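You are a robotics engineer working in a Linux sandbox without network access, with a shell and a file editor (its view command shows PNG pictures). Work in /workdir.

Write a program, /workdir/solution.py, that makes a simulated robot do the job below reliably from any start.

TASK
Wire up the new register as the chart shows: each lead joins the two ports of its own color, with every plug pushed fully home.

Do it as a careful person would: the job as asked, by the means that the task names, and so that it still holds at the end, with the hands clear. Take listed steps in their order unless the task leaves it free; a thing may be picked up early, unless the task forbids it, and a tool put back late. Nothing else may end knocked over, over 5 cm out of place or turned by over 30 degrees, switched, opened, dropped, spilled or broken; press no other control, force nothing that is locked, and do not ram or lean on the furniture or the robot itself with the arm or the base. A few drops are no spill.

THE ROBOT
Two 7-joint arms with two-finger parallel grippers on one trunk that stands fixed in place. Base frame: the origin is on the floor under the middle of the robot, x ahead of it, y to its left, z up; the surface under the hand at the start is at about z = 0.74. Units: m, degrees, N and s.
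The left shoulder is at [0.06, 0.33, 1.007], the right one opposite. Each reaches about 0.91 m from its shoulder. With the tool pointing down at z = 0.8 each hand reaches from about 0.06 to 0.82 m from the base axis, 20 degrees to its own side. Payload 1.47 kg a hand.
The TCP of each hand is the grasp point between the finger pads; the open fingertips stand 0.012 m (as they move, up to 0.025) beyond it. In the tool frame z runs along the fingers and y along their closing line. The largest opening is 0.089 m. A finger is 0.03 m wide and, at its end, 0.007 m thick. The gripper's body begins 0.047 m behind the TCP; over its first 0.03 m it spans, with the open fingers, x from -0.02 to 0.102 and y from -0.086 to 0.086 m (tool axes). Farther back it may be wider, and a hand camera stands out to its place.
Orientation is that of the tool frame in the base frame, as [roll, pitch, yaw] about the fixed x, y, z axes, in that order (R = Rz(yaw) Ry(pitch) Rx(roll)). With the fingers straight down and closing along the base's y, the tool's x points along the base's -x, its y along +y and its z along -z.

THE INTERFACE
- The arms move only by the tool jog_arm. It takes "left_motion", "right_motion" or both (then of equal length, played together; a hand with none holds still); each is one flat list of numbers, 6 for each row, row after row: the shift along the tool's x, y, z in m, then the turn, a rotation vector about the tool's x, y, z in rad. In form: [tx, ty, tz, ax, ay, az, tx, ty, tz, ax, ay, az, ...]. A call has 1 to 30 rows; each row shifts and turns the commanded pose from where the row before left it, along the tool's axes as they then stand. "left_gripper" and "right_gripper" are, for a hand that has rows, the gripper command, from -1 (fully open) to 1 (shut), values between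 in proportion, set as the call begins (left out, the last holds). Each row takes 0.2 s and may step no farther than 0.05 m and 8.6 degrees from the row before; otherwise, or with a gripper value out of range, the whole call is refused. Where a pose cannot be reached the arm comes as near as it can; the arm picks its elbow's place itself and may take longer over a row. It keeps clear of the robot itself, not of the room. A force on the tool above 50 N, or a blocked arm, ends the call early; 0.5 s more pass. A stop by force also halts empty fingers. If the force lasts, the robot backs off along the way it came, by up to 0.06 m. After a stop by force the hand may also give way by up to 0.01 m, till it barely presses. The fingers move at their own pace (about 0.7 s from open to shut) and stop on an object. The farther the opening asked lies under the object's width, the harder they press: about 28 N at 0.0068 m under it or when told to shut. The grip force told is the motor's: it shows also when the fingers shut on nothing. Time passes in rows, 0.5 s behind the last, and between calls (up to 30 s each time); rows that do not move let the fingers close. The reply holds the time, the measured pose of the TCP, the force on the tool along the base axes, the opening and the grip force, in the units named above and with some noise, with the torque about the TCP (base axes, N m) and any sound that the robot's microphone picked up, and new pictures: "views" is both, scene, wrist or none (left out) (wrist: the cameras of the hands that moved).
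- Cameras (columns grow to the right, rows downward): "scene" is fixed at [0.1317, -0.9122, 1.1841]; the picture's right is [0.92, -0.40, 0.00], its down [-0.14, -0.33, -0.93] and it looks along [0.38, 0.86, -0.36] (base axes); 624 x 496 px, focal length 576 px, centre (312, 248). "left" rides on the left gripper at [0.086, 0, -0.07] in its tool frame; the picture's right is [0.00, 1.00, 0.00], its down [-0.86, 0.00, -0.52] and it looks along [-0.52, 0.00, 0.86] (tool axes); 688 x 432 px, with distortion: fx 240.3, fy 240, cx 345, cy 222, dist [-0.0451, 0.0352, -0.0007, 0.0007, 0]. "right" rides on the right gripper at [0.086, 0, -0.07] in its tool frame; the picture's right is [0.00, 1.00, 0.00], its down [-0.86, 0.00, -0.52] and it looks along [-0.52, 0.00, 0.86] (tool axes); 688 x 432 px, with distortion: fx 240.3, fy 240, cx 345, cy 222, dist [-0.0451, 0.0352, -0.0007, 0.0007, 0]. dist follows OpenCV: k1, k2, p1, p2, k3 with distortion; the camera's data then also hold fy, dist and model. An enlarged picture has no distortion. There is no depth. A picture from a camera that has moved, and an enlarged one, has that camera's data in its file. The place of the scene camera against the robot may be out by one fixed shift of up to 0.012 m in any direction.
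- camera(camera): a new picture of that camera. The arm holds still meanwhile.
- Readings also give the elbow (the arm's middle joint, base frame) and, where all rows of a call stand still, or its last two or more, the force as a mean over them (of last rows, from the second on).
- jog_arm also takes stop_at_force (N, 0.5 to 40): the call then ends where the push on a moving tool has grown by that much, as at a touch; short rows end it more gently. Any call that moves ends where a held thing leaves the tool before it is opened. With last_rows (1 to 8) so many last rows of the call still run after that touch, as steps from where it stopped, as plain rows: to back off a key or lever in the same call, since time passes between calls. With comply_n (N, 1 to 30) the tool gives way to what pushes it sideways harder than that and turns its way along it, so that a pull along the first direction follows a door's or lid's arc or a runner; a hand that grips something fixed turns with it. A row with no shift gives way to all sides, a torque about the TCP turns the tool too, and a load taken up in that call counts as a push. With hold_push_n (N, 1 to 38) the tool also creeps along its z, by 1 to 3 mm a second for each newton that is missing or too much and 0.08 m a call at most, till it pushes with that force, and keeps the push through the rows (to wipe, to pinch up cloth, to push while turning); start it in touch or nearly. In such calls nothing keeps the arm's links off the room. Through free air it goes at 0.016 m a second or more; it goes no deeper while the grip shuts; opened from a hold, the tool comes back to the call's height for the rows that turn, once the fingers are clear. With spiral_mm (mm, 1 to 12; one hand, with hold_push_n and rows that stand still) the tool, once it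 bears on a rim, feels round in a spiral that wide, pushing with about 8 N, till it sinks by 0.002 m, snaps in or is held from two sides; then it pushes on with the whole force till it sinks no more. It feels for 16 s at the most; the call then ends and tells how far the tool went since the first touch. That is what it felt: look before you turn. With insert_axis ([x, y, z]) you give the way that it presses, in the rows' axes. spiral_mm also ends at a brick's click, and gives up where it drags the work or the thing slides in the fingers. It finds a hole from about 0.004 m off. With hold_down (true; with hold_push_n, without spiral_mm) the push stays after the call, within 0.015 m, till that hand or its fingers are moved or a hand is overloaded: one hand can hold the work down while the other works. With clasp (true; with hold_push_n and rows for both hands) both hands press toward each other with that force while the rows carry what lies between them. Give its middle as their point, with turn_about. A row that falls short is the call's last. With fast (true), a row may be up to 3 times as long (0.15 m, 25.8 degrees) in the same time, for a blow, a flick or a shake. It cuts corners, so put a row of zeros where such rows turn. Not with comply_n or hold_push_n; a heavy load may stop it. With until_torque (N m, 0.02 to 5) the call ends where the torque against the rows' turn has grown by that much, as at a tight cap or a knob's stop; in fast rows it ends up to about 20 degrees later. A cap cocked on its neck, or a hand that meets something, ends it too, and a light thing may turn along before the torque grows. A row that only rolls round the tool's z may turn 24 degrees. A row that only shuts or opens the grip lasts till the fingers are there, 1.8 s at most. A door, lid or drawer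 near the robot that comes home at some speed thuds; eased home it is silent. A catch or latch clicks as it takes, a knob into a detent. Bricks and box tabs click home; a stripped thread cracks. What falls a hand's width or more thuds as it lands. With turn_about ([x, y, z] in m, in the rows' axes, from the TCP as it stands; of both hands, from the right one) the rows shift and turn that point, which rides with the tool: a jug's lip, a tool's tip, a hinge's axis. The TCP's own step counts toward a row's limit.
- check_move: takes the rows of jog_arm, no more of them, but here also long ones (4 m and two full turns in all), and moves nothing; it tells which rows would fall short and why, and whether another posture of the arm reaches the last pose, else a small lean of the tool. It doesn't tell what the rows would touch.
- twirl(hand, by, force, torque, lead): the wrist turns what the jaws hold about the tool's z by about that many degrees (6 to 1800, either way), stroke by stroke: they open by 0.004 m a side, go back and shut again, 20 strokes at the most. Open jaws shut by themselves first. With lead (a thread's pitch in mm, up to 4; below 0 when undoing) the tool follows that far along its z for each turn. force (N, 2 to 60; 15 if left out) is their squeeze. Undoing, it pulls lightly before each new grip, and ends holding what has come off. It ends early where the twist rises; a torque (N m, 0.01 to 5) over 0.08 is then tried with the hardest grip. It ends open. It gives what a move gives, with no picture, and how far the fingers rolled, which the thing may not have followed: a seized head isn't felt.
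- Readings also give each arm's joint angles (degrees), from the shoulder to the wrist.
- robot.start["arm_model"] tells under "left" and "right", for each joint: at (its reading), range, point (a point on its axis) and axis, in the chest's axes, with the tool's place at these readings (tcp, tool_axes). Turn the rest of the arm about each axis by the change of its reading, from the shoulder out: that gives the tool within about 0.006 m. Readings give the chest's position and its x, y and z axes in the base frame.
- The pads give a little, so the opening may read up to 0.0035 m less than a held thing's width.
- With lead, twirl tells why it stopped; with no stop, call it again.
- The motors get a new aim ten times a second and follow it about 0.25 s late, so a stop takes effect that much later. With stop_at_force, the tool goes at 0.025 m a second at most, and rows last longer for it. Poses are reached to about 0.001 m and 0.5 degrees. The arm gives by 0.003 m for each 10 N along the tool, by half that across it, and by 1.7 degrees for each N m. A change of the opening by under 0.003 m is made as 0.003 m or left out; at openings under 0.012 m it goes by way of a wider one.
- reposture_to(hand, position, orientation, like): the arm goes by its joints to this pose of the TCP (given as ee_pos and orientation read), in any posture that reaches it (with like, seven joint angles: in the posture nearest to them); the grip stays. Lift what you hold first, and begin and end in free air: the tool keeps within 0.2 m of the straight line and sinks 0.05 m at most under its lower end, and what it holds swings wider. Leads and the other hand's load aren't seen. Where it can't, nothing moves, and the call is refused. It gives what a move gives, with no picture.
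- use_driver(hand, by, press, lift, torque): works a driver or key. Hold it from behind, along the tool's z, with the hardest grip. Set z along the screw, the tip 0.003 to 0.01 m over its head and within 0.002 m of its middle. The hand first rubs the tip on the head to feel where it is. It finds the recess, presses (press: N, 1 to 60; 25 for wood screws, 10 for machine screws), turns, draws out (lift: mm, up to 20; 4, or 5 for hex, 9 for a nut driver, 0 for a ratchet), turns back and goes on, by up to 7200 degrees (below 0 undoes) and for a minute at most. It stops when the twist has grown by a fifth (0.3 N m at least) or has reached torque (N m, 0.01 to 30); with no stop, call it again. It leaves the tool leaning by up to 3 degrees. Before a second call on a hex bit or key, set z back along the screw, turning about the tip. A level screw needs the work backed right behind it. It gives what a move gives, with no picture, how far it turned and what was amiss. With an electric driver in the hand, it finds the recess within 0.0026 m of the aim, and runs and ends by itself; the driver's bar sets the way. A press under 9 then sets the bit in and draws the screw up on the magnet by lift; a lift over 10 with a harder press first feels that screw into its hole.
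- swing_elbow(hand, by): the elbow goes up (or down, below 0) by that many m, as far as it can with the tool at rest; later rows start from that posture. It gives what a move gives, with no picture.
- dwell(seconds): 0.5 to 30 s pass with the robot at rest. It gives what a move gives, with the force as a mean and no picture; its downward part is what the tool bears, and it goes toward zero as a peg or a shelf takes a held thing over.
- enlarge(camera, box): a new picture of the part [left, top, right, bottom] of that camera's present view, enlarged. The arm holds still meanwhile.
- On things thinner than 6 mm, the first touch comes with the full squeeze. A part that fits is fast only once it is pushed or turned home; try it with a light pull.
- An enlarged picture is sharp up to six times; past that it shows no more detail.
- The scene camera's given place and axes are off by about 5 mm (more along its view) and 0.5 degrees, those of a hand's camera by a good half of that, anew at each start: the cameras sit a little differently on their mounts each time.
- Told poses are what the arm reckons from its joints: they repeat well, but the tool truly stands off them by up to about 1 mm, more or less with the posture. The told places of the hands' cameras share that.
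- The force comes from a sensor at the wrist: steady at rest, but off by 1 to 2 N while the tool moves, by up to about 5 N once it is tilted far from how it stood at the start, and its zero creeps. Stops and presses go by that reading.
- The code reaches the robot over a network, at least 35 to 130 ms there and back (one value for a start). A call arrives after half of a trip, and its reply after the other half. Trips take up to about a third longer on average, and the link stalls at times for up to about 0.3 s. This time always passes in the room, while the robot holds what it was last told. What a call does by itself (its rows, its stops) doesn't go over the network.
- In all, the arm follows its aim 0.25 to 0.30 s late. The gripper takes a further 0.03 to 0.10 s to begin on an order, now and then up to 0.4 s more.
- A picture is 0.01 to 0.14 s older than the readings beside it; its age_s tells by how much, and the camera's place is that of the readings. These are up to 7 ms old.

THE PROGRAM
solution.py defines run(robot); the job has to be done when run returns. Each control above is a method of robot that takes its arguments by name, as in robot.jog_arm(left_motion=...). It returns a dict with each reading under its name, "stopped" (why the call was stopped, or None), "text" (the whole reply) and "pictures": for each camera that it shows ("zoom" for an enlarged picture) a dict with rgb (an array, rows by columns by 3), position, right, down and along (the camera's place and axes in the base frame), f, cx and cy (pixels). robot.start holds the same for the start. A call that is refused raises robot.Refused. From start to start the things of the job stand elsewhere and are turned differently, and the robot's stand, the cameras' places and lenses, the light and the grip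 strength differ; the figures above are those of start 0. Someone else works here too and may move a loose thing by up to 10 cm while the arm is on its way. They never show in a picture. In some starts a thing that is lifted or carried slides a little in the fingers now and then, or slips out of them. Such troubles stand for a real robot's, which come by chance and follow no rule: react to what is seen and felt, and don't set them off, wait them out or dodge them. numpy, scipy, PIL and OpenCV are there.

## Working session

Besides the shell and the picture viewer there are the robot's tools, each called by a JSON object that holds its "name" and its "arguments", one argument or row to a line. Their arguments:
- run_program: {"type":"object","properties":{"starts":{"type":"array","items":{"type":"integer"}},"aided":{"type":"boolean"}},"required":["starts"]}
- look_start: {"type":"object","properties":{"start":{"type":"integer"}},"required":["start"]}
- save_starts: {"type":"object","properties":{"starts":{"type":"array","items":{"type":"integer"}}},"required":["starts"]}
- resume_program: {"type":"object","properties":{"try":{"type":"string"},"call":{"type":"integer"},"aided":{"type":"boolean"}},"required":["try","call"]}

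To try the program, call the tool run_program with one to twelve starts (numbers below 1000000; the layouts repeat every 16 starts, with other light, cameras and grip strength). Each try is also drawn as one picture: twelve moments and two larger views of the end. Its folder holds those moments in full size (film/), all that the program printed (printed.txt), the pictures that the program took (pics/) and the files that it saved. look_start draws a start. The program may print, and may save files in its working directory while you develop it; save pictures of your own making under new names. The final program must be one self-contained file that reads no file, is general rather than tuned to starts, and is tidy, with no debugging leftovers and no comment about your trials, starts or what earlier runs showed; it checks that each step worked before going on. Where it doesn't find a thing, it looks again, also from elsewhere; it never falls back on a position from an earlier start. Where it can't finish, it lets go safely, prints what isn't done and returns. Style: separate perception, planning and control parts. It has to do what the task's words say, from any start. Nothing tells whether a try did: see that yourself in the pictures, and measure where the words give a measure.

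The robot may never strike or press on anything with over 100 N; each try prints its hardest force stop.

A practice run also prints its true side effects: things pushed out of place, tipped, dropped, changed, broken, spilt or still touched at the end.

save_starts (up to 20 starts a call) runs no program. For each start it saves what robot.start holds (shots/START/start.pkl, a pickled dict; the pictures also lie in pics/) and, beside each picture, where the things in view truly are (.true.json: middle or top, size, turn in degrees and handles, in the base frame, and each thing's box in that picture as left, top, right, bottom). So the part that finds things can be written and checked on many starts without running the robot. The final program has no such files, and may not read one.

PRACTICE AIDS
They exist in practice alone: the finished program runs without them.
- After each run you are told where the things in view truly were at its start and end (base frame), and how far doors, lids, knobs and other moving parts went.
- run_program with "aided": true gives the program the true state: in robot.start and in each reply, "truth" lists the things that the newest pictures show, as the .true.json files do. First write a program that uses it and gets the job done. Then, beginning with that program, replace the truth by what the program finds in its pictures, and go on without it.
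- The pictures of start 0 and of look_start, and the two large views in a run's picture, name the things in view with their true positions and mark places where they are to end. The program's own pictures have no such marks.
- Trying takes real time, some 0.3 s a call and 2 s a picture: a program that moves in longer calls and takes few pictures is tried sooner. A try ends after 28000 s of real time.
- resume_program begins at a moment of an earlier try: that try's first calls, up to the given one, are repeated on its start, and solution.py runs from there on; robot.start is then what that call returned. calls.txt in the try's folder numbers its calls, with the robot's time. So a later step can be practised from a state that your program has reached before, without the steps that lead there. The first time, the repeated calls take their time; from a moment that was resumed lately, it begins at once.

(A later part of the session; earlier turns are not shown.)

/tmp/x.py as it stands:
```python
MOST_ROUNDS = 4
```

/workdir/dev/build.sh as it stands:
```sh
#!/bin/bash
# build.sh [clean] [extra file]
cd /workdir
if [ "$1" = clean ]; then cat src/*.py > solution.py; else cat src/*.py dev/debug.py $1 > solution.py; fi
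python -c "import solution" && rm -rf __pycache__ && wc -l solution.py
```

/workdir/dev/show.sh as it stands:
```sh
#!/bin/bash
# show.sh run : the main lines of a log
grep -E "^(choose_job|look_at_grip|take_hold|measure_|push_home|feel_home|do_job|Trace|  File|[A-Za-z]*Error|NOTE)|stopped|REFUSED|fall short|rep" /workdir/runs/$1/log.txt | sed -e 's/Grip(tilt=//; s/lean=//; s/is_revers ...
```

```bash
cd /workdir; echo "MOST_ROUNDS = 14" > /tmp/x.py; dev/build.sh /tmp/x.py; cat dev/ov.py; sed -n 1,200p dev/lib.py
```

```text
1524 solution.py
import sys; sys.path.insert(0,'/workdir/dev')
from lib import *
ims=[]
for a in sys.argv[3:]:
    run,*sl=a.split(':'); o=overviews(run,float(sys.argv[2]))
    ims+=o[int(sl[0]):int(sl[1])] if sl else o
sheet(ims,int(sys.argv[1]))
import glob, pickle, json, time, sys, types
_src=''.join(open(f).read() for f in sorted(glob.glob('/workdir/src/*.py')))
open('/workdir/dev/main.py','w').write(_src)
sys.path.insert(0,'/workdir/dev')
from main import *
import main
from PIL import Image
def toolpose(st,side): return Pose(np.array(st[side+'_ee_pos']),Rotation.from_euler('xyz',st[side+'_orientation'],degrees=True).as_matrix())
def loadpic(run,name):
    p=json.load(open(f'{run}/pics/{name}.json'))
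    p={k:(np.array(v) if isinstance(v,list) else v) for k,v in p.items()}
    p['rgb']=np.array(Image.open(f'{run}/pics/{name}.png').convert('RGB'))
    return p
def mapimage(tables):
    ims=[]
    for t in tables:
        cells=grid(np.arange(0,TABLE_DEPTH+0.02,t.CELL),np.arange(0,1.2,t.CELL))
        P=t.frame.apply(cells); ims.append((sample(t.view.rgb,t.view.project(P)),np.linalg.norm(P-t.view.origin,axis=2)+10*~t.view.shows(t.view.project(P)),t.masks['white']))
    k=np.argmin([i[1] for i in ims],0)
    im=np.choose(k[...,None],[i[0] for i in ims]); w=np.choose(k,[i[2] for i in ims])
    im=np.clip(im*130/np.median(im),0,255); im[w>0.5]=(255,255,255)
    return np.ascontiguousarray(im.astype('u1'))
def drawplugs(im,t,plugs):
    for p in plugs:
        c=lambda P:(t.frame.local(P)[...,1::-1]/t.CELL).round().astype(np.int32)
        w=p.section[0]/2
        cv2.polylines(im,[c(p.pose.apply([[-.016,-w,0],[.016,-w,0],[.028,0,0],[.016,w,0],[-.016,w,0]]))],True,(0,255,255) if p.on_side else (255,0,255),1)
        if p.cable is not None:
            for q in c(p.cable): cv2.circle(im,tuple(q),1,(0,0,0),-1)
    return im
import re, os
def picnames(run):
    """my call number -> picture name"""
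    ns=[int(m.group(1)) for m in re.finditer(r'#(\d+) (camera|enlarge)',open(f'/workdir/runs/{run}/log.txt').read())]
    fs=sorted((os.path.basename(f)[:-4] for f in glob.glob(f'/workdir/runs/{run}/pics/*.png') if not os.path.basename(f).startswith('000')),key=lambda n:int(n.split('_')[0]))
    return dict(zip(ns,fs))
def pic(run,n): return loadpic(f'/workdir/runs/{run}',picnames(run)[n])
def dump(run): return pickle.load(open(f'/workdir/runs/{run}/dump.pkl','rb'))
def sheet(ims,cols,size=None,out='/tmp/a.png'):
    ims=[cv2.resize(i,size,interpolation=cv2.INTER_AREA) if size else i for i in ims]
    while len(ims)%cols: ims.append(ims[0]*0)
    Image.fromarray(np.vstack([np.hstack(ims[cols*i:cols*i+cols]) for i in range(len(ims)//cols)])).save(out)
def label(im,t): cv2.putText(im,t,(4,18),0,0.6,(255,0,255),2); return im
def overviews(run,scale=0.6):
    D=dump(run); S=[d for k,n,d in D if k=='survey'][0]; row=Pose(*S['row']); ports=[Port(c,Pose(p,R)) for c,p,R in S['ports']]
    ims=[]
    for k,n,d in D:
        if k=='loose_plugs':
            T=[TableMap(View(pic(run,n-1+i),*S['cal'][c]),row,ports) for i,c in enumerate(SIDES)]
            pl=[Plug(c,Pose(p,R),o,cable=cb) for c,p,R,o,cb in d['plugs']]
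            im=np.ascontiguousarray(drawplugs(mapimage(T),T[0],pl)[::-1,::-1][:,80:1120])
            ims.append(label(cv2.resize(im,None,fx=scale,fy=scale,interpolation=cv2.INTER_AREA),f'{run} #{n}'))
    return ims
def scene(run,n):
    D=dump(run); S=[d for k,m,d in D if k=='survey'][0]; row=Pose(*S['row']); ports=[Port(c,Pose(p,R)) for c,p,R in S['ports']]
    d=[d for k,m,d in D if k=='loose_plugs' and m==n][0]
    for p,f in zip(ports,d['filled']): p.filled=f
    return row,ports,[TableMap(View(pic(run,n-1+i),*S['cal'][c]),row,ports) for i,c in enumerate(SIDES)]
def rounds(run): return [m for k,m,d in dump(run) if k=='loose_plugs']
def pl(p): return f"{p.colour}{(p.pose.p[:2]*1000).round().astype(int).tolist()}h{p.pose.yaw:.0f}{'SIDE'*p.on_side}{'HIDDEN'*p.is_hidden}"
def jb(j): return 'None' if j is None else f"{j.side} {pl(j.plug)} {'CABLE' if j.grip.is_on_cable else 'body'}{(j.grip.spot.p[:2]*1000).round()} t{j.grip.tilt:.0f}{' rev'*j.grip.is_reversed} c{j.grip.cost:.2f} -> {'PORT' if j.port else 'REST'} {(j.target.p[:2]*1000).round()} turns {j.reaching_turn:.0f} {j.carrying_turn:.0f} cost {j.cost:.2f}"
```

{"name": "run_program", "arguments": {
  "starts": [0,1,3,13],
  "aided": true
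}}

```text
start 0: the program ran to its end; ended at 519 s after 283 calls; force stops 2, the hardest at 65 N; side effects: none; picture: runs/010_start0/film.png
truly, at the start (base frame, m): white lead middle [0.402, 0.199, 0.743]; white plug middle [0.426, 0.032, 0.746], turned -166.0 degrees; white plug middle [0.451, 0.094, 0.746], turned -166.0 degrees; blue lead middle [0.531, -0.299, 0.743]; blue plug middle [0.492, -0.135, 0.745], turned 8.0 degrees; blue plug middle [0.537, -0.184, 0.745], turned 8.0 degrees; red lead middle [0.327, 0.037, 0.743]; red plug middle [0.344, -0.131, 0.745], turned -168.0 degrees; red plug middle [0.371, -0.07, 0.745], turned -168.0 degrees; green lead middle [0.405, -0.393, 0.743]; green plug middle [0.425, -0.226, 0.745], turned -13.0 degrees; green plug middle [0.45, -0.287, 0.745], turned -13.0 degrees; orange lead middle [0.493, 0.157, 0.743]; orange plug middle [0.526, -0.011, 0.747], turned -163.0 degrees; orange plug middle [0.548, 0.052, 0.747], turned -163.0 degrees; yellow lead middle [0.351, -0.403, 0.744]
truly, at the end (base frame, m): white lead middle [0.422, 0.152, 0.743]; white plug middle [0.442, 0.015, 0.746], turned -146.0 degrees; white plug middle [0.461, 0.022, 0.746], turned -168.0 degrees; blue lead middle [0.464, 0.086, 0.757]; blue plug middle [0.583, 0.235, 0.776], turned -90.0 degrees; blue plug middle [0.583, -0.034, 0.776], turned -90.0 degrees; red lead middle [0.301, 0.055, 0.74]; red plug middle [0.344, -0.131, 0.745], turned -168.0 degrees; red plug middle [0.413, 0.028, 0.745], turned -143.0 degrees; green lead middle [0.382, -0.366, 0.743]; green plug middle [0.454, -0.218, 0.745], turned -35.0 degrees; green plug middle [0.436, -0.265, 0.746], turned -32.0 degrees; orange lead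 middle [0.503, -0.232, 0.769]; orange plug middle [0.585, -0.414, 0.776], turned -92.0 degrees; orange plug middle [0.583, -0.167, 0.776], turned -88.0 degrees; yellow lead middle [0.336, -0.395, 0.744]
orange lead: the plug did not go in; looking again.
orange lead: it is no longer where it lay; looking again.
orange lead: it is no longer where it lay; looking again.
orange lead: it is no longer where it lay; looking again.
orange lead: it is no longer where it lay; looking again.
green lead: it was held back on the way; looking again.
green lead: the hand did not get over it; looking again.
green lead: it slipped out of the fingers; looking again.
white lead: a finger came down on something; looking again.
Not done: the red, green, yellow, white lead(s).
clock 518.5 calls 283

start 1: the program ran to its end; ended at 598 s after 355 calls; force stops 0; side effects: none; picture: runs/010_start1/film.png
truly, at the start (base frame, m): white lead middle [0.457, 0.227, 0.743]; white plug middle [0.429, 0.061, 0.746], turned 177.0 degrees; white plug middle [0.471, 0.112, 0.746], turned 177.0 degrees; blue lead middle [0.455, -0.395, 0.743]; blue plug middle [0.541, -0.253, 0.745], turned -37.0 degrees; blue plug middle [0.542, -0.316, 0.745], turned -38.0 degrees; red lead middle [0.363, 0.145, 0.743]; red plug middle [0.334, -0.021, 0.745], turned 176.0 degrees; red plug middle [0.377, 0.03, 0.745], turned 176.0 degrees; green lead middle [0.538, -0.255, 0.745]; green plug middle [0.478, -0.102, 0.745], turned 21.0 degrees; green plug middle [0.534, -0.138, 0.745], turned 21.0 degrees; orange lead middle [0.52, 0.154, 0.743]; orange plug middle [0.509, -0.016, 0.747], turned -178.0 degrees; orange plug middle [0.546, 0.039, 0.747], turned -178.0 degrees;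 yellow lead middle [0.373, -0.365, 0.744]
truly, at the end (base frame, m): white lead middle [0.471, 0.175, 0.758]; white plug middle [0.584, 0.01, 0.776], turned -90.0 degrees; white plug middle [0.584, 0.325, 0.776], turned -90.0 degrees; blue lead middle [0.323, -0.315, 0.741]; blue plug middle [0.398, -0.299, 0.751], turned -139.0 degrees; blue plug middle [0.48, -0.328, 0.745], turned -92.0 degrees; red lead middle [0.452, 0.034, 0.756]; red plug middle [0.583, -0.078, 0.776], turned -90.0 degrees; red plug middle [0.583, 0.118, 0.776], turned -90.0 degrees; green lead middle [0.439, -0.242, 0.763]; green plug middle [0.464, -0.083, 0.745], turned 163.0 degrees; green plug middle [0.583, -0.305, 0.776], turned 90.0 degrees; orange lead middle [0.462, -0.276, 0.753]; orange plug middle [0.585, -0.415, 0.776], turned -91.0 degrees; orange plug middle [0.585, -0.166, 0.776], turned -90.0 degrees; yellow lead middle [0.255, -0.351, 0.709]
green lead: a finger came down on something; looking again.
blue lead: it was held back on the way; looking again.
green lead: a finger came down on something; looking again.
Not done: the green, blue, yellow lead(s).
clock 598.2 calls 355

start 3: the program ran to its end; ended at 486 s after 281 calls; force stops 0; side effects: white till lead a on the floor; white till lead b on the floor; yellow till lead a on the floor; yellow till lead b on the floor; orange till lead is still touched; picture: runs/010_start3/film.png
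truly, at the start (base frame, m): white lead middle [0.584, 0.041, 0.743]; white plug middle [0.507, -0.111, 0.746], turned 164.0 degrees; white plug middle [0.553, -0.065, 0.747], turned 150.0 degrees; blue lead middle [0.634, -0.375, 0.743]; blue plug middle [0.579, -0.218, 0.745], turned 20.0 degrees; blue plug middle [0.634, -0.256, 0.745], turned 20.0 degrees; red lead middle [0.41, 0.041, 0.742]; red plug middle [0.437, -0.125, 0.745], turned -165.0 degrees; red plug middle [0.461, -0.063, 0.745], turned -165.0 degrees; green lead middle [0.515, -0.47, 0.743]; green plug middle [0.51, -0.302, 0.745], turned -4.0 degrees; green plug middle [0.545, -0.358, 0.745], turned -4.0 degrees; orange lead middle [0.562, 0.092, 0.745]; orange plug middle [0.62, -0.065, 0.747], turned -150.0 degrees; orange plug middle [0.632, -0.006, 0.747], turned -157.0 degrees; yellow lead middle [0.451, -0.43, 0.743]
truly, at the end (base frame, m): blue lead middle [0.561, -0.004, 0.754]; blue plug middle [0.683, 0.135, 0.776], turned -90.0 degrees; blue plug middle [0.683, -0.134, 0.775], turned -90.0 degrees; red lead middle [0.408, 0.04, 0.742]; red plug middle [0.424, -0.124, 0.745], turned -173.0 degrees; red plug middle [0.44, -0.075, 0.745], turned -173.0 degrees; green lead middle [0.517, -0.514, 0.743]; green plug middle [0.408, -0.381, 0.745], turned 32.0 degrees; green plug middle [0.515, -0.39, 0.745], turned 15.0 degrees; orange lead middle [0.49, -0.532, 0.75]; orange plug middle [0.685, -0.515, 0.776], turned -91.0 degrees
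Not done: the red, green, orange, yellow, white lead(s).
clock 485.6 calls 281

start 13: the program ran to its end; ended at 684 s after 415 calls; force stops 0; side effects: none; picture: runs/010_start13/film.png
truly, at the start (base frame, m): white lead middle [0.395, 0.21, 0.743]; white plug middle [0.351, 0.047, 0.746], turned 171.0 degrees; white plug middle [0.398, 0.094, 0.746], turned 171.0 degrees; blue lead middle [0.41, -0.247, 0.744]; blue plug middle [0.477, -0.094, 0.746], turned -31.0 degrees; blue plug middle [0.489, -0.159, 0.746], turned -30.0 degrees; red lead middle [0.327, 0.306, 0.743]; red plug middle [0.31, 0.138, 0.745], turned 180.0 degrees; red plug middle [0.349, 0.192, 0.745], turned 180.0 degrees; green lead middle [0.426, -0.174, 0.743]; green plug middle [0.351, -0.024, 0.745], turned 21.0 degrees; green plug middle [0.407, -0.059, 0.745], turned 22.0 degrees; orange lead middle [0.437, 0.188, 0.743]; orange plug middle [0.429, 0.02, 0.747], turned -156.0 degrees; orange plug middle [0.443, 0.085, 0.747], turned -156.0 degrees; yellow lead middle [0.262, -0.241, 0.743]
truly, at the end (base frame, m): white lead middle [0.473, 0.281, 0.759]; white plug middle [0.534, 0.11, 0.776], turned -91.0 degrees; white plug middle [0.534, 0.425, 0.776], turned -90.0 degrees; blue lead middle [0.486, 0.126, 0.766]; blue plug middle [0.533, 0.333, 0.776], turned -86.0 degrees; blue plug middle [0.533, 0.064, 0.776], turned -86.0 degrees; red lead middle [0.402, 0.135, 0.754]; red plug middle [0.533, 0.022, 0.775], turned -91.0 degrees; red plug middle [0.533, 0.218, 0.776], turned -90.0 degrees; green lead middle [0.507, -0.08, 0.757]; green plug middle [0.533, -0.205, 0.776], turned -90.0 degrees; green plug middle [0.533, -0.022, 0.776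], turned 90.0 degrees; orange lead middle [0.488, -0.118, 0.766]; orange plug middle [0.535, -0.314, 0.776], turned -92.0 degrees; orange plug middle [0.535, -0.066, 0.776], turned -90.0 degrees; yellow lead middle [0.352, -0.313, 0.749]
green lead: a finger came down on something; looking again.
Not done: the yellow lead(s).
clock 683.9 calls 415
```

```bash
cd /workdir; dev/show.sh 010_start3 190; python dev/ov.py 3 0.6 010_start3
```

```text
choose_job: right orange[618.0, -63.0]h-60 body[615.0, -59.0] t5 c0.00 -> PORT [682.0, -516.0] turns 120 60 cost 0.40
look_at_grip: orange[619.0, -65.0]h-60 obs 0.00 moved [2.2, -0.4, 0.0] [0.0, 0.0, -0.0]
take_hold: w 0.0167 z 0.7667 [-4.8, 0.0, 20.2] [180.0, -5.0, 180.0]
measure_held_plug: [0.0, -0.3, 0.0] [0.0, 0.0, 0.0]
measure_port: [0.8, 0.4, 0.0] [0.0, 0.0, 0.0] at [699.2, -515.3, 775.7] [0.0, 0.0, -0.2]
push_home: True orange tip [13.3, -0.5, 0.1]
do_job: OK
   #40 t80.6 rep0 R [500.4, -437.0, 1008.8] [-179.9, -15.9, -0.2] F[-0.2, 0.0, 0.2] w88.9 q[18.0, -18.0, -30.0, 131.0, -7.0, 50.0, -8.0] {'hand': 'right', 'position': [0.5003092919218869, -0
choose_job: right orange[649.0, -91.0]h49 CABLE[618.0, -130.0] t0 c0.36 -> REST [534.0, -240.0] turns -128 -34 cost 0.39
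look_at_grip: orange[648.0, -90.0]h49 obs 0.00 moved [0.0, 1.0, 0.0] [0.0, 0.0, 0.0]
   #50 t93.0 jog1 R [617.7, -128.3, 764.6] [180.0, 0.0, -128.2] F[-0.1, -0.1, 0.8] w15.6 {'stop_at_force': 4.0}  stopped in row 1 (right hand): FORCE
take_hold: w 0.0034 z 0.7646 [-49.9, -0.1, 16.5] [180.0, 0.0, -177.0]
do_job: OK
choose_job: right orange[379.0, -500.0]h166HIDDEN CABLE[428.0, -508.0] t0 c0.36 -> REST [458.0, -590.0] turns 3 -0 cost 0.00
look_at_grip: orange[379.0, -504.0]h170HIDDEN obs 0.00 moved [0.0, 1.0, 0.0] [0.0, 0.0, 4.0]
   #66 t126.1 jog1 R [429.6, -507.8, 765.0] [-180.0, 0.2, 7.1] F[0.3, 0.1, 0.6] w15.6 {'stop_at_force': 4.0}  stopped in row 1 (right hand): FORCE
take_hold: w 0.0027 z 0.765 [-48.6, -10.5, 21.5] [-180.0, 0.0, -163.0]
do_job: OK
choose_job: right orange[383.0, -573.0]h-176HIDDEN CABLE[433.0, -568.0] t0 c0.36 -> REST [458.0, -573.0] turns 10 -0 cost 0.01
look_at_grip: orange[382.0, -572.0]h-172HIDDEN obs 0.00 moved [0.0, -5.0, 0.0] [0.0, 0.0, 4.0]
   #82 t154.9 jog1 R [432.1, -563.8, 764.8] [-179.9, 0.0, 13.8] F[-0.2, 0.1, 1.0] w16.3 {'stop_at_force': 4.0}  stopped in row 1 (right hand): FORCE
take_hold: w 0.0027 z 0.7648 [-49.8, -4.0, 21.5] [180.0, 0.0, -174.0]
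   #85 t165.4 jog6 R [508.5, -568.4, 768.2] [179.9, 0.1, 10.3] F[-0.8, 0.5, 2.9] w2.7 q[16.0, 35.0, -45.0, 118.0, 37.0, 42.0, -64.0] {'stop_at_force': 6.0}  stopped in row 6 (right hand): FO
do_job: OK
choose_job: right orange[383.0, -566.0]h-177HIDDEN CABLE[433.0, -561.0] t0 c0.36 -> REST [458.0, -567.0] turns 13 -0 cost 0.01
look_at_grip: orange[383.0, -565.0]h-177HIDDEN obs 0.00 moved [0.0, -2.0, 0.0] [0.0, 0.0, 0.0]
   #98 t181.7 jog1 R [433.2, -559.4, 765.0] [179.7, 0.1, 13.2] F[-0.3, 0.1, 0.7] w16.3 {'stop_at_force': 4.0}  stopped in row 1 (right hand): FORCE
take_hold: w 0.0027 z 0.765 [-49.5, -5.8, 21.5] [180.0, 0.0, -170.0]
   #101 t192.0 jog6 R [508.2, -561.8, 768.2] [-179.8, -0.1, 12.8] F[-0.8, -0.2, 2.4] w2.7 q[17.0, 35.0, -46.0, 118.0, 38.0, 42.0, -66.0] {'stop_at_force': 6.0}  stopped in row 6 (right hand)
do_job: OK
choose_job: right orange[381.0, -564.0]h-179HIDDEN CABLE[431.0, -560.0] t0 c0.36 -> REST [458.0, -594.0] turns 13 -0 cost 0.01
look_at_grip: orange[380.0, -557.0]h177HIDDEN obs 0.00 moved [-0.0, -3.0, 0.0] [0.0, 0.0, -4.0]
   #114 t207.2 jog1 R [430.4, -557.8, 765.0] [179.9, -0.3, 9.2] F[-0.6, 0.3, 1.3] w15.6 {'stop_at_force': 4.0}  stopped in row 1 (right hand): FORCE
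take_hold: w 0.0027 z 0.765 [-49.3, -7.9, 21.5] [-180.0, 0.0, -168.0]
do_job: OK
choose_job: right orange[379.0, -572.0]h-178HIDDEN CABLE[429.0, -569.0] t0 c0.36 -> REST [458.0, -572.0] turns 10 -0 cost 0.01
look_at_grip: orange[379.0, -568.0]h-178HIDDEN obs 0.00 moved [0.0, -4.0, 0.0] [0.0, 0.0, 0.0]
   #130 t234.7 jog1 R [428.8, -564.2, 764.8] [-180.0, 0.1, 10.1] F[-0.4, 0.1, 0.9] w16.0 {'stop_at_force': 4.0}  stopped in row 1 (right hand): FORCE
take_hold: w 0.0027 z 0.7648 [-49.7, -5.3, 21.5] [-180.0, 0.0, -172.0]
   #133 t245.3 jog6 R [508.5, -568.7, 768.1] [179.9, -0.3, 10.2] F[-0.5, 0.0, 1.6] w2.7 q[103.0, -38.0, -129.0, 117.0, -43.0, 45.0, -9.0] {'stop_at_force': 6.0}  stopped in row 6 (right hand
do_job: OK
choose_job: right orange[382.0, -564.0]h-178HIDDEN CABLE[432.0, -561.0] t0 c0.36 -> REST [458.0, -594.0] turns 11 -0 cost 0.01
look_at_grip: orange[381.0, -561.0]h-178HIDDEN obs 0.00 moved [-0.0, -3.0, 0.0] [0.0, 0.0, 0.0]
   #146 t261.4 jog1 R [430.6, -558.6, 765.1] [179.6, -0.1, 10.8] F[-0.5, 0.4, 0.9] w15.6 {'stop_at_force': 4.0}  stopped in row 1 (right hand): FORCE
take_hold: w 0.0027 z 0.7651 [-49.6, -6.2, 21.5] [180.0, 0.0, -171.0]
do_job: OK
choose_job: right orange[379.0, -573.0]h-179HIDDEN CABLE[429.0, -570.0] t0 c0.36 -> REST [458.0, -573.0] turns 9 -0 cost 0.01
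look_at_grip: orange[379.0, -569.0]h-179HIDDEN obs 0.00 moved [0.0, -4.0, 0.0] [0.0, 0.0, 0.0]
   #162 t288.3 jog1 R [427.0, -566.5, 764.8] [180.0, -0.1, 9.2] F[-0.2, 0.3, 0.7] w15.6 {'stop_at_force': 4.0}  stopped in row 1 (right hand): FORCE
take_hold: w 0.0027 z 0.7649 [-49.7, -4.5, 21.5] [-180.0, 0.0, -172.0]
   #165 t298.8 jog6 R [507.9, -569.4, 768.2] [-180.0, 0.0, 8.8] F[-0.5, 0.0, 1.2] w2.7 q[103.0, -39.0, -128.0, 117.0, -44.0, 46.0, -7.0] {'stop_at_force': 6.0}  stopped in row 6 (right hand)
do_job: OK
   #171 check right hand would fall short: row 8, 9, 10, 11 (row 8: joint 7 at its end (1 is at the shoulder); short by 0.141 m and 0.0 degrees; no clear posture reaches the last pose  3.9s
   #173 check right hand would fall short: row 7, 8, 9, 10, 11 (row 7: joint 7 at its end (1 is at the shoulder); short by 0.051 m and 14.0 degrees; no clear posture reaches the last p 1.1s
choose_job: right blue[579.0, -222.0]h108 body[581.0, -227.0] t0 c0.00 -> REST [510.0, -132.0] turns -72 -0 cost 0.07
look_at_grip: blue[578.0, -218.0]h109 obs 0.00 moved [4.3, -0.1, 0.0] [0.0, 0.0, 1.3]
take_hold: w 0.0179 z 0.7659 [-5.0, 0.0, 20.0] [180.0, 0.0, 180.0]
do_job: OK
choose_job: left blue[509.0, -136.0]h105 body[511.0, -140.0] t5 c0.00 -> PORT [684.0, 135.0] turns -75 -105 cost 0.56
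look_at_grip: blue[510.0, -133.0]h108 obs 0.00 moved [2.8, -1.8, 0.0] [0.0, 0.0, 3.3]
take_hold: w 0.0179 z 0.768 [-5.8, 0.0, 23.1] [180.0, -5.0, 180.0]
measure_held_plug: [0.4, 0.3, 0.0] [0.0, 0.0, 0.0]
measure_port: [0.4, 0.6, 0.0] [0.0, 0.0, 0.0] at [700.7, 135.5, 775.7] [0.0, 0.0, -0.2]
push_home: True blue tip [8.9, 0.3, 0.2]
do_job: OK
choose_job: right blue[657.0, -200.0]h-43 CABLE[619.0, -166.0] t0 c0.36 -> REST [584.0, -169.0] turns 134 0 cost 0.13
look_at_grip: blue[657.0, -200.0]h-43 obs 0.00 moved [0.0, 0.0, 0.0] [0.0, 0.0, 0.0]
   #223 t395.5 jog1 R [618.9, -166.4, 764.9] [-179.9, -0.1, 134.3] F[0.3, 0.4, 1.1] w16.3 {'stop_at_force': 4.0}  stopped in row 1 (right hand): FORCE
take_hold: w 0.003 z 0.7648 [-49.8, 3.4, 18.0] [180.0, 0.0, 177.0]
do_job: OK
choose_job: right blue[582.0, -171.0]h-47 body[579.0, -167.0] t5 c0.00 -> PORT [684.0, -135.0] turns 133 47 cost 0.13
look_at_grip: blue[583.0, -173.0]h-45 obs 0.00 moved [2.3, -0.5, 0.0] [0.0, 0.0, 1.7]
take_hold: w 0.0179 z 0.7666 [-4.9, 0.0, 21.6] [-180.0, -5.0, -180.0]
measure_held_plug: [-0.2, -0.2, 0.0] [0.0, 0.0, 0.0]
measure_port: [1.8, 0.7, 0.0] [0.0, 0.0, 0.0] at [701.3, -134.8, 775.7] [0.0, 0.0, -0.2]
push_home: True blue tip [11.7, 0.1, 0.8]
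do_job: OK
choose_job: right orange[384.0, -565.0]h-178HIDDEN CABLE[434.0, -562.0] t0 c0.36 -> REST [458.0, -566.0] turns 11 -0 cost 0.01
look_at_grip: orange[383.0, -561.0]h-178HIDDEN obs 0.00 moved [0.0, -4.0, 0.0] [0.0, 0.0, 0.0]
   #276 t472.0 jog1 R [433.7, -557.7, 765.1] [-179.6, -0.1, 11.2] F[-0.3, 0.5, 0.6] w15.6 {'stop_at_force': 4.0}  stopped in row 1 (right hand): FORCE
take_hold: w 0.0027 z 0.765 [-49.6, -5.7, 21.5] [180.0, 0.0, -171.0]
   #279 t482.4 jog6 R [508.4, -561.2, 768.2] [179.9, 0.1, 10.8] F[-0.8, 0.5, 1.6] w2.7 q[102.0, -40.0, -126.0, 118.0, -46.0, 47.0, -7.0] {'stop_at_force': 6.0}  stopped in row 6 (right hand)
do_job: OK
```

View /tmp/a.png

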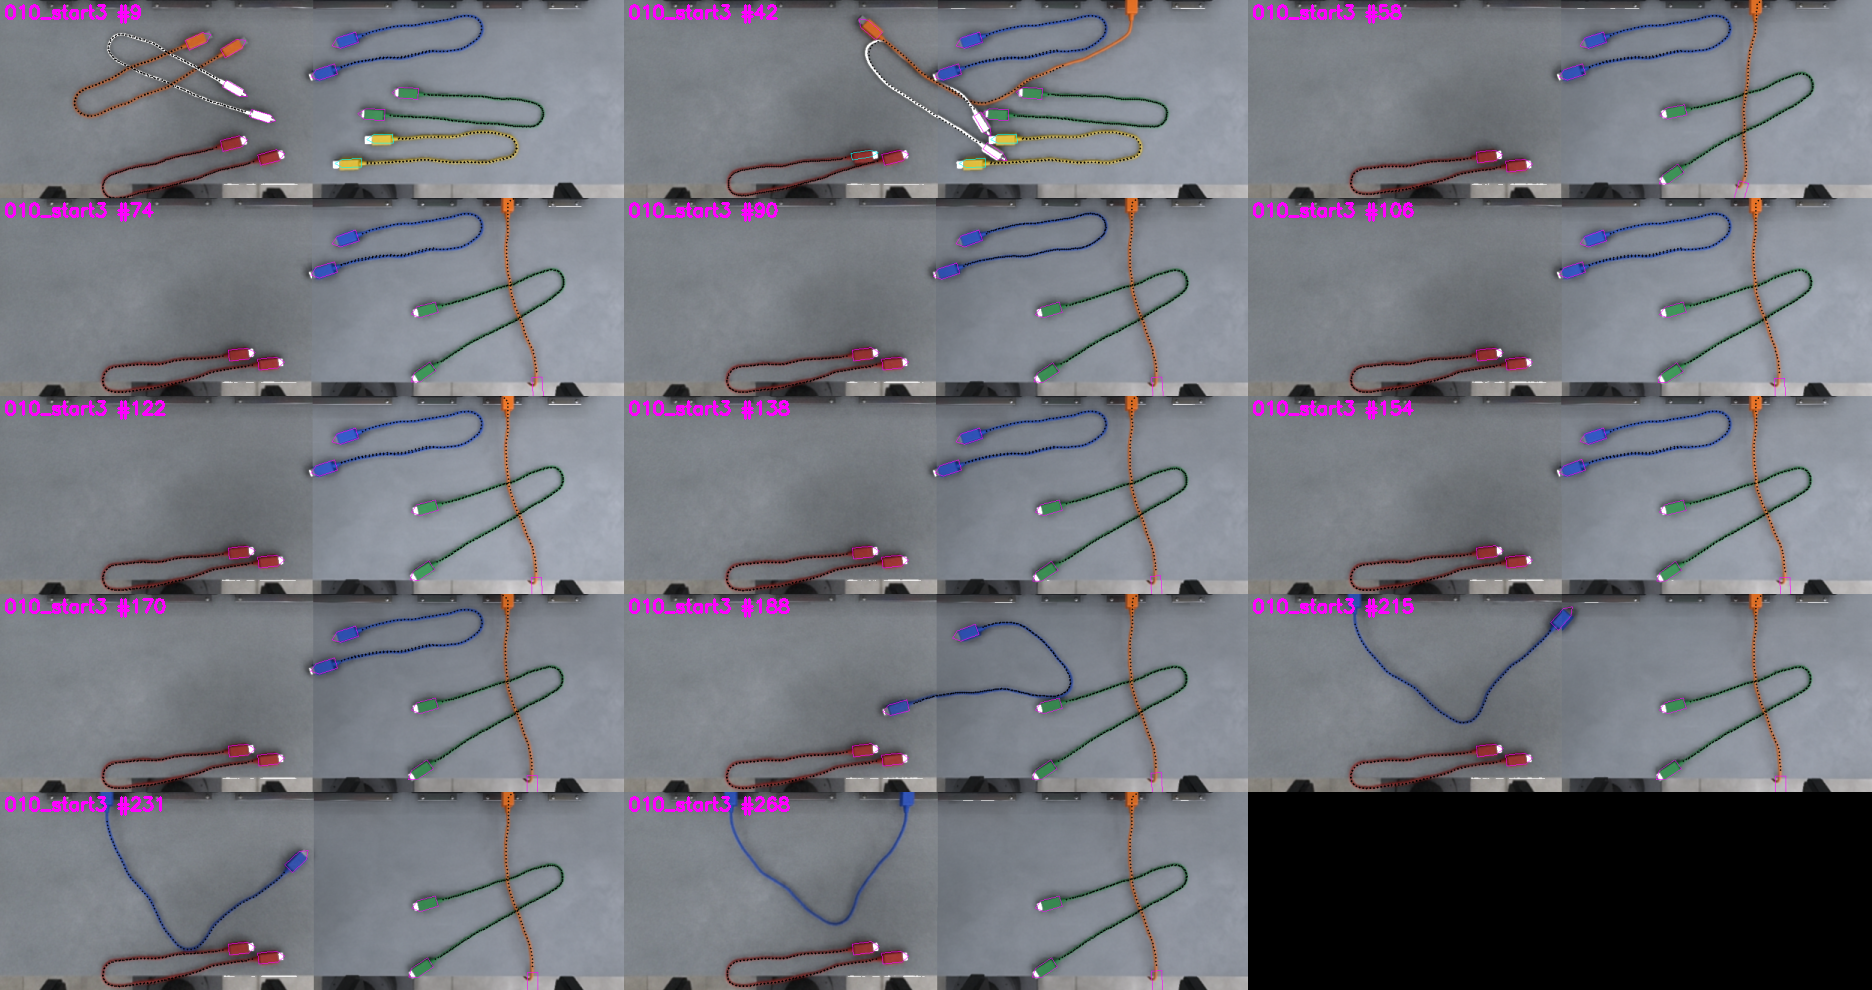

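```bash
cd /workdir; dev/show.sh 010_start13 170 | grep -E "choose|SETB|stopped|False"; python dev/ov.py 3 0.6 010_start13
```

```text
choose_job: left blue[478.0, -93.0]h59 body[475.0, -97.0] t5 c0.00 -> PORT [532.0, 334.0] turns -121 -59 cost 0.17
choose_job: right blue[466.0, -95.0]h-48 body[463.0, -91.0] t5 c0.51 -> PORT [533.0, 68.0] turns 132 48 cost 0.13
choose_job: left white[400.0, 93.0]h-96 body[401.0, 97.0] t5 c0.20 -> PORT [531.0, 423.0] turns 83 97 cost 0.27
choose_job: right white[362.0, 84.0]h-88 body[362.0, 89.0] t5 c1.04 -> PORT [533.0, 109.0] turns 92 88 cost 0.12
choose_job: left green[390.0, 68.0]h135 body[394.0, 64.0] t5 c0.02 -> PORT [534.0, -205.0] turns -46 -134 cost 0.56
   #146 t249.6 jog26 L [424.1, 19.2, 835.7] [179.7, 5.6, -115.1] F[0.7, 1.5, 0.2] w18.0 q[-7.0, 21.0, 52.0, 122.0, -29.0, 50.0, -52.0] {'stop_at_force': 6.0}  stopped in 
choose_job: left green[420.0, 45.0]h133 CABLE[470.0, -30.0] t0 c0.79 -> REST [359.0, 45.0] turns -85 -0 cost 0.09
   #182 t299.4 jog1 L [469.7, -29.9, 765.6] [179.9, -0.1, -85.0] F[0.3, 0.0, 1.2] w16.5 {'stop_at_force': 4.0}  stopped in row 1 (left hand): FORCE
choose_job: right green[459.0, 17.0]h48 CABLE[434.0, -61.0] t0 rev c1.12 -> REST [459.0, -13.0] turns 126 -0 cost 0.13
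   #198 t328.0 jog1 R [448.5, -51.2, 769.0] [179.7, 0.2, 121.7] F[0.9, 0.0, 1.6] w15.6 {'stop_at_force': 4.0}  stopped in row 1 (right hand): FORCE
   #199 t329.0 jog1 R [448.7, -51.9, 768.9] [179.8, -0.3, 122.2] F[0.8, 0.4, 1.9] w15.6 {'stop_at_force': 4.0}  stopped in row 1 (right hand): FORCE
take_hold: SETBACK a finger came down on something
do_job: SETBACK a finger came down on something
choose_job: left green[360.0, -5.0]h120 body[362.0, -9.0] t5 c0.00 -> PORT [533.0, -21.0] turns -60 -120 cost 0.06
   #209 t344.4 jog1 L [362.5, -11.2, 766.6] [-179.9, 4.7, -59.4] F[0.3, 0.1, 0.6] w27.9 {'stop_at_force': 4.0}  stopped in row 1 (left hand): FORCE
choose_job: left orange[491.0, 37.0]h-28 CABLE[436.0, 122.0] t0 c1.06 -> REST [459.0, 67.0] turns 96 0 cost 0.10
   #245 t393.8 jog1 L [436.8, 121.4, 765.5] [179.9, -0.1, 95.8] F[0.3, 0.2, 0.8] w15.6 {'stop_at_force': 4.0}  stopped in row 1 (left hand): FORCE
   #248 t404.3 jog6 L [405.1, 150.8, 769.1] [179.9, -0.1, 96.2] F[-0.4, 0.3, 1.4] w3.5 q[7.0, 9.0, 19.0, 146.0, -7.0, 26.0, 129.0] {'stop_at_force': 6.0}  stopped in row 
choose_job: right orange[438.0, 52.0]h-45 body[435.0, 55.0] t5 c0.29 -> PORT [535.0, -315.0] turns 135 45 cost 0.15
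   #258 t421.0 jog1 R [435.3, 57.8, 769.6] [-180.0, 4.8, 135.1] F[0.5, -0.1, 1.2] w26.8 {'stop_at_force': 4.0}  stopped in row 1 (right hand): FORCE
choose_job: right orange[391.0, 38.0]h-135 body[394.0, 41.0] t5 c0.00 -> PORT [534.0, -65.0] turns 45 135 cost 0.05
choose_job: right red[309.0, 137.0]h-91 body[309.0, 142.0] t5 c0.00 -> PORT [533.0, 23.0] turns 89 91 cost 0.09
choose_job: left red[379.0, 180.0]h42 body[376.0, 177.0] t5 c0.00 -> PORT [532.0, 217.0] turns -138 -42 cost 0.14
choose_job: right yellow[311.0, -135.0]h75 body[310.0, -140.0] t5 c0.00 -> PORT [535.0, -420.0] turns 255 -75 cost 0.84
```

View /tmp/a.png

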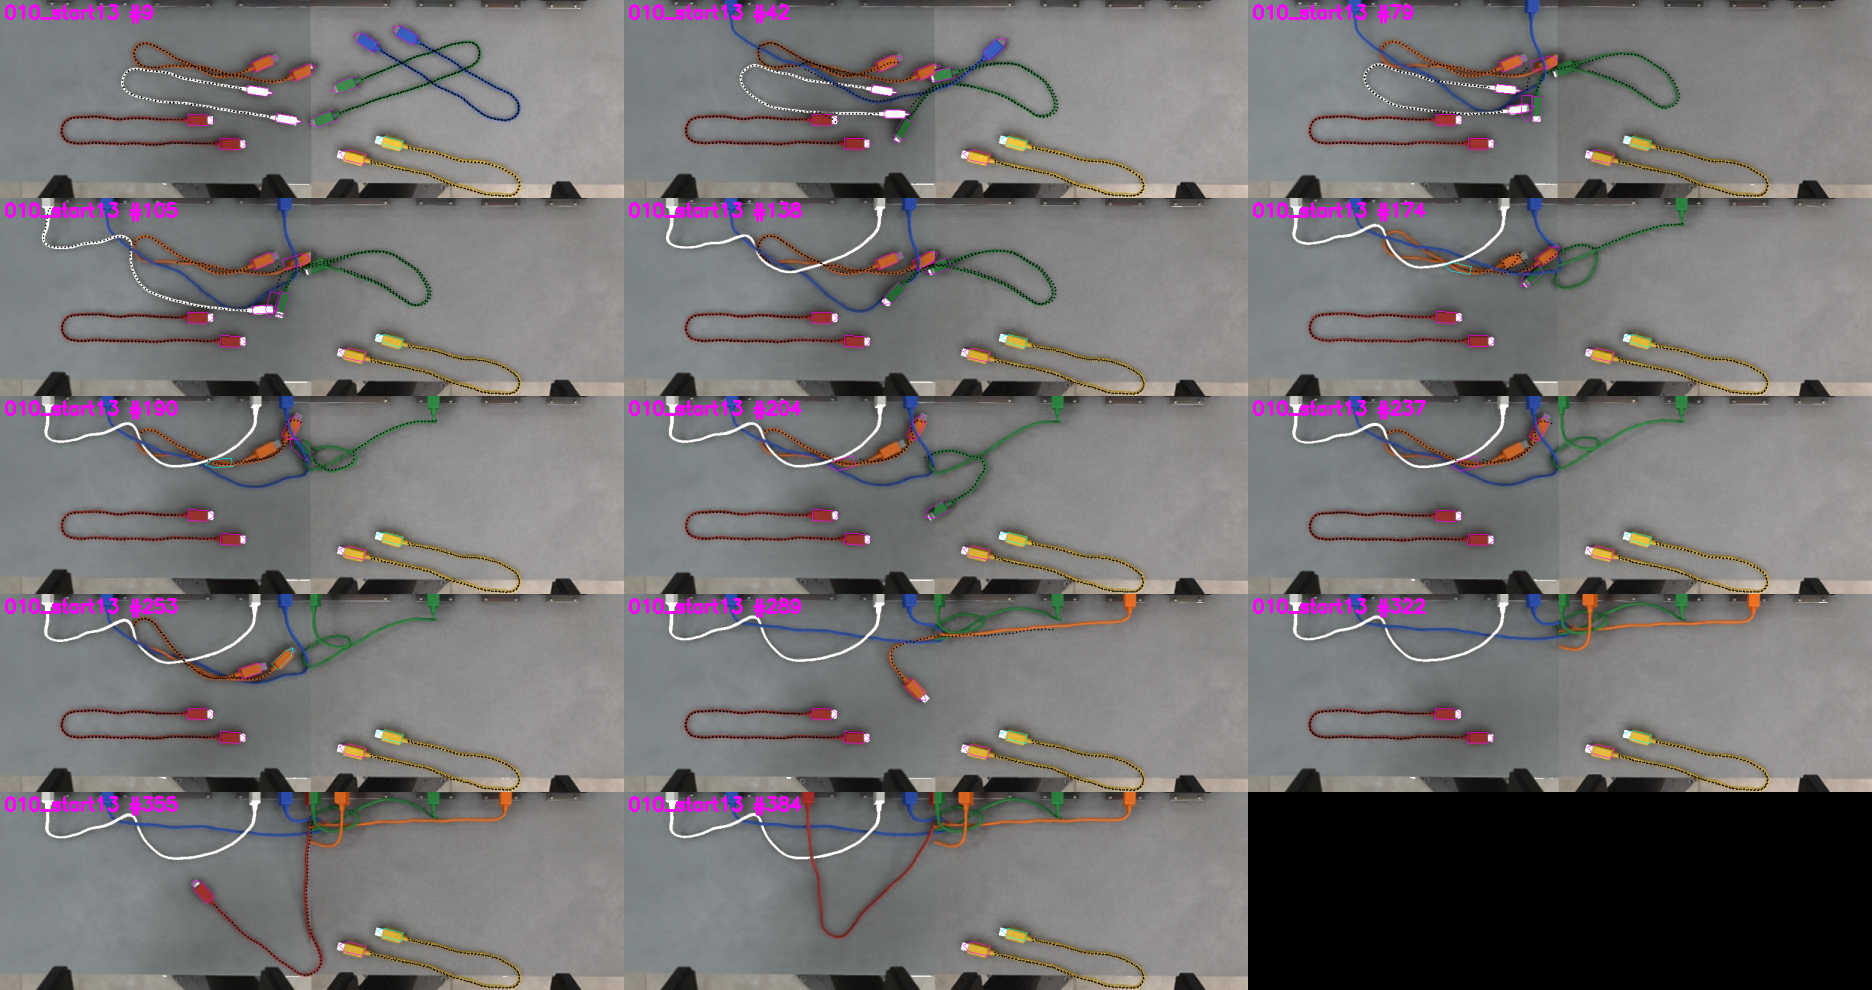

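```bash
cd /workdir; dev/show.sh 010_start1 170 | grep -E "choose|do_job: SETB|False"; python dev/ov.py 3 0.6 010_start1; cp /tmp/a.png /tmp/b.png;  dev/show.sh 010_start0 220 | grep -E "choose|do_job: SETB|False|above|limit"; python dev/ov.py 3 0.6 010_start0
```

```text
choose_job: right orange[509.0, -14.0]h-88 body[509.0, -9.0] t5 c0.00 -> PORT [584.0, -415.0] turns 92 88 cost 0.27
choose_job: right orange[484.0, 9.0]h57 body[481.0, 5.0] t5 c0.00 -> PORT [585.0, -166.0] turns 237 -57 cost 0.54
choose_job: right blue[541.0, -254.0]h53 CABLE[456.0, -357.0] t0 c0.92 -> REST [386.0, -134.0] turns -128 -0 cost 0.13
choose_job: left green[477.0, -103.0]h86 body[477.0, -108.0] t5 c0.46 -> PORT [585.0, -124.0] turns -94 -86 cost 0.43
do_job: SETBACK a finger came down on something
choose_job: right white[457.0, -65.0]h-84 body[456.0, -60.0] t0 c0.15 -> REST [436.0, -65.0] turns 96 59 cost 0.10
choose_job: left white[448.0, -72.0]h-73 body[447.0, -67.0] t5 c0.00 -> PORT [585.0, 324.0] turns -253 73 cost 0.67
choose_job: right white[438.0, -46.0]h-87 body[438.0, -41.0] t5 c0.00 -> PORT [585.0, 9.0] turns 93 87 cost 0.09
choose_job: right red[335.0, -21.0]h-95 body[335.0, -16.0] t5 c0.00 -> PORT [585.0, -80.0] turns 85 95 cost 0.08
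choose_job: left red[427.0, 37.0]h44 body[423.0, 33.0] t5 c0.00 -> PORT [585.0, 117.0] turns -136 -44 cost 0.14
choose_job: right blue[397.0, -286.0]h-49 CABLE[314.0, -218.0] t0 c0.76 -> REST [385.0, -316.0] turns 173 0 cost 0.17
do_job: SETBACK it was held back on the way
choose_job: right green[534.0, -138.0]h96 CABLE[532.0, -295.0] t0 c1.08 -> REST [486.0, -108.0] turns -104 -0 cost 0.10
choose_job: right green[537.0, -124.0]h75 CABLE[524.0, -173.0] t0 c0.36 -> REST [486.0, -124.0] turns -104 -52 cost 0.50
do_job: SETBACK a finger came down on something
choose_job: right green[540.0, -132.0]h83 CABLE[525.0, -223.0] t0 c0.64 -> REST [486.0, -102.0] turns -102 -58 cost 0.59
choose_job: right green[493.0, -120.0]h9 body[488.0, -120.0] t5 c0.00 -> PORT [584.0, -305.0] turns 189 -9 cost 0.19
choose_job: right orange[525.0, -9.0]h-73 body[523.0, -4.0] t5 c0.00 -> PORT [581.0, -415.0] turns 107 73 cost 0.29
choose_job: left orange[457.0, 37.0]h86 body[457.0, 32.0] t5 c0.42 -> PORT [582.0, -167.0] turns -94 -86 cost 0.63
push_home: False orange tip [7.5, 2.1, 1.2]
feel_home: False
feel_home: False
do_job: SETBACK the plug did not go in
choose_job: right orange[567.0, -129.0]h-14 body[562.0, -128.0] t13 c0.40 -> PORT [586.0, -166.0] turns 166 14 cost 0.17
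do_job: SETBACK it is no longer where it lay
choose_job: right orange[567.0, -130.0]h-15 CABLE[519.0, -117.0] t0 c0.44 -> REST [433.0, -159.0] turns 169 0 cost 0.17
do_job: SETBACK it is no longer where it lay
choose_job: right orange[567.0, -129.0]h-14 body[562.0, -128.0] t13 c0.40 -> PORT [586.0, -166.0] turns 166 14 cost 0.17
do_job: SETBACK it is no longer where it lay
choose_job: left orange[567.0, -129.0]h-14 CABLE[441.0, -125.0] t0 c0.97 -> REST [433.0, -159.0] turns -132 0 cost 0.13
do_job: SETBACK it is no longer where it lay
choose_job: left blue[492.0, -134.0]h96 body[492.0, -139.0] t5 c0.00 -> PORT [583.0, 233.0] turns -83 -97 cost 0.46
choose_job: left blue[570.0, -32.0]h2 body[565.0, -32.0] t13 c0.40 -> PORT [583.0, -37.0] turns -177 -3 cost 0.18
choose_job: right orange[584.0, -157.0]h74 CABLE[533.0, -253.0] t0 c0.76 -> REST [483.0, -126.0] turns 224 -52 cost 0.73
choose_job: left orange[378.0, -122.0]h72 body[377.0, -127.0] t5 c0.07 -> PORT [586.0, -166.0] turns -108 -72 cost 0.65
choose_job: right green[451.0, -288.0]h78 body[450.0, -293.0] t5 c0.00 -> PORT [582.0, -305.0] turns -102 -78 cost 0.50
do_job: SETBACK it was held back on the way
choose_job: right green[435.0, -267.0]h58 body[432.0, -271.0] t5 c0.31 -> PORT [582.0, -305.0] turns -122 -58 cost 0.52
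do_job: SETBACK the hand did not get over it
choose_job: left green[434.0, -212.0]h69 body[432.0, -216.0] t5 c0.40 -> PORT [582.0, -126.0] turns -111 -69 cost 0.61
do_job: SETBACK it slipped out of the fingers
choose_job: left white[458.0, 22.0]h-79 body[458.0, 27.0] t5 c0.31 -> PORT [584.0, 323.0] turns 101 79 cost 0.47
do_job: SETBACK a finger came down on something
```

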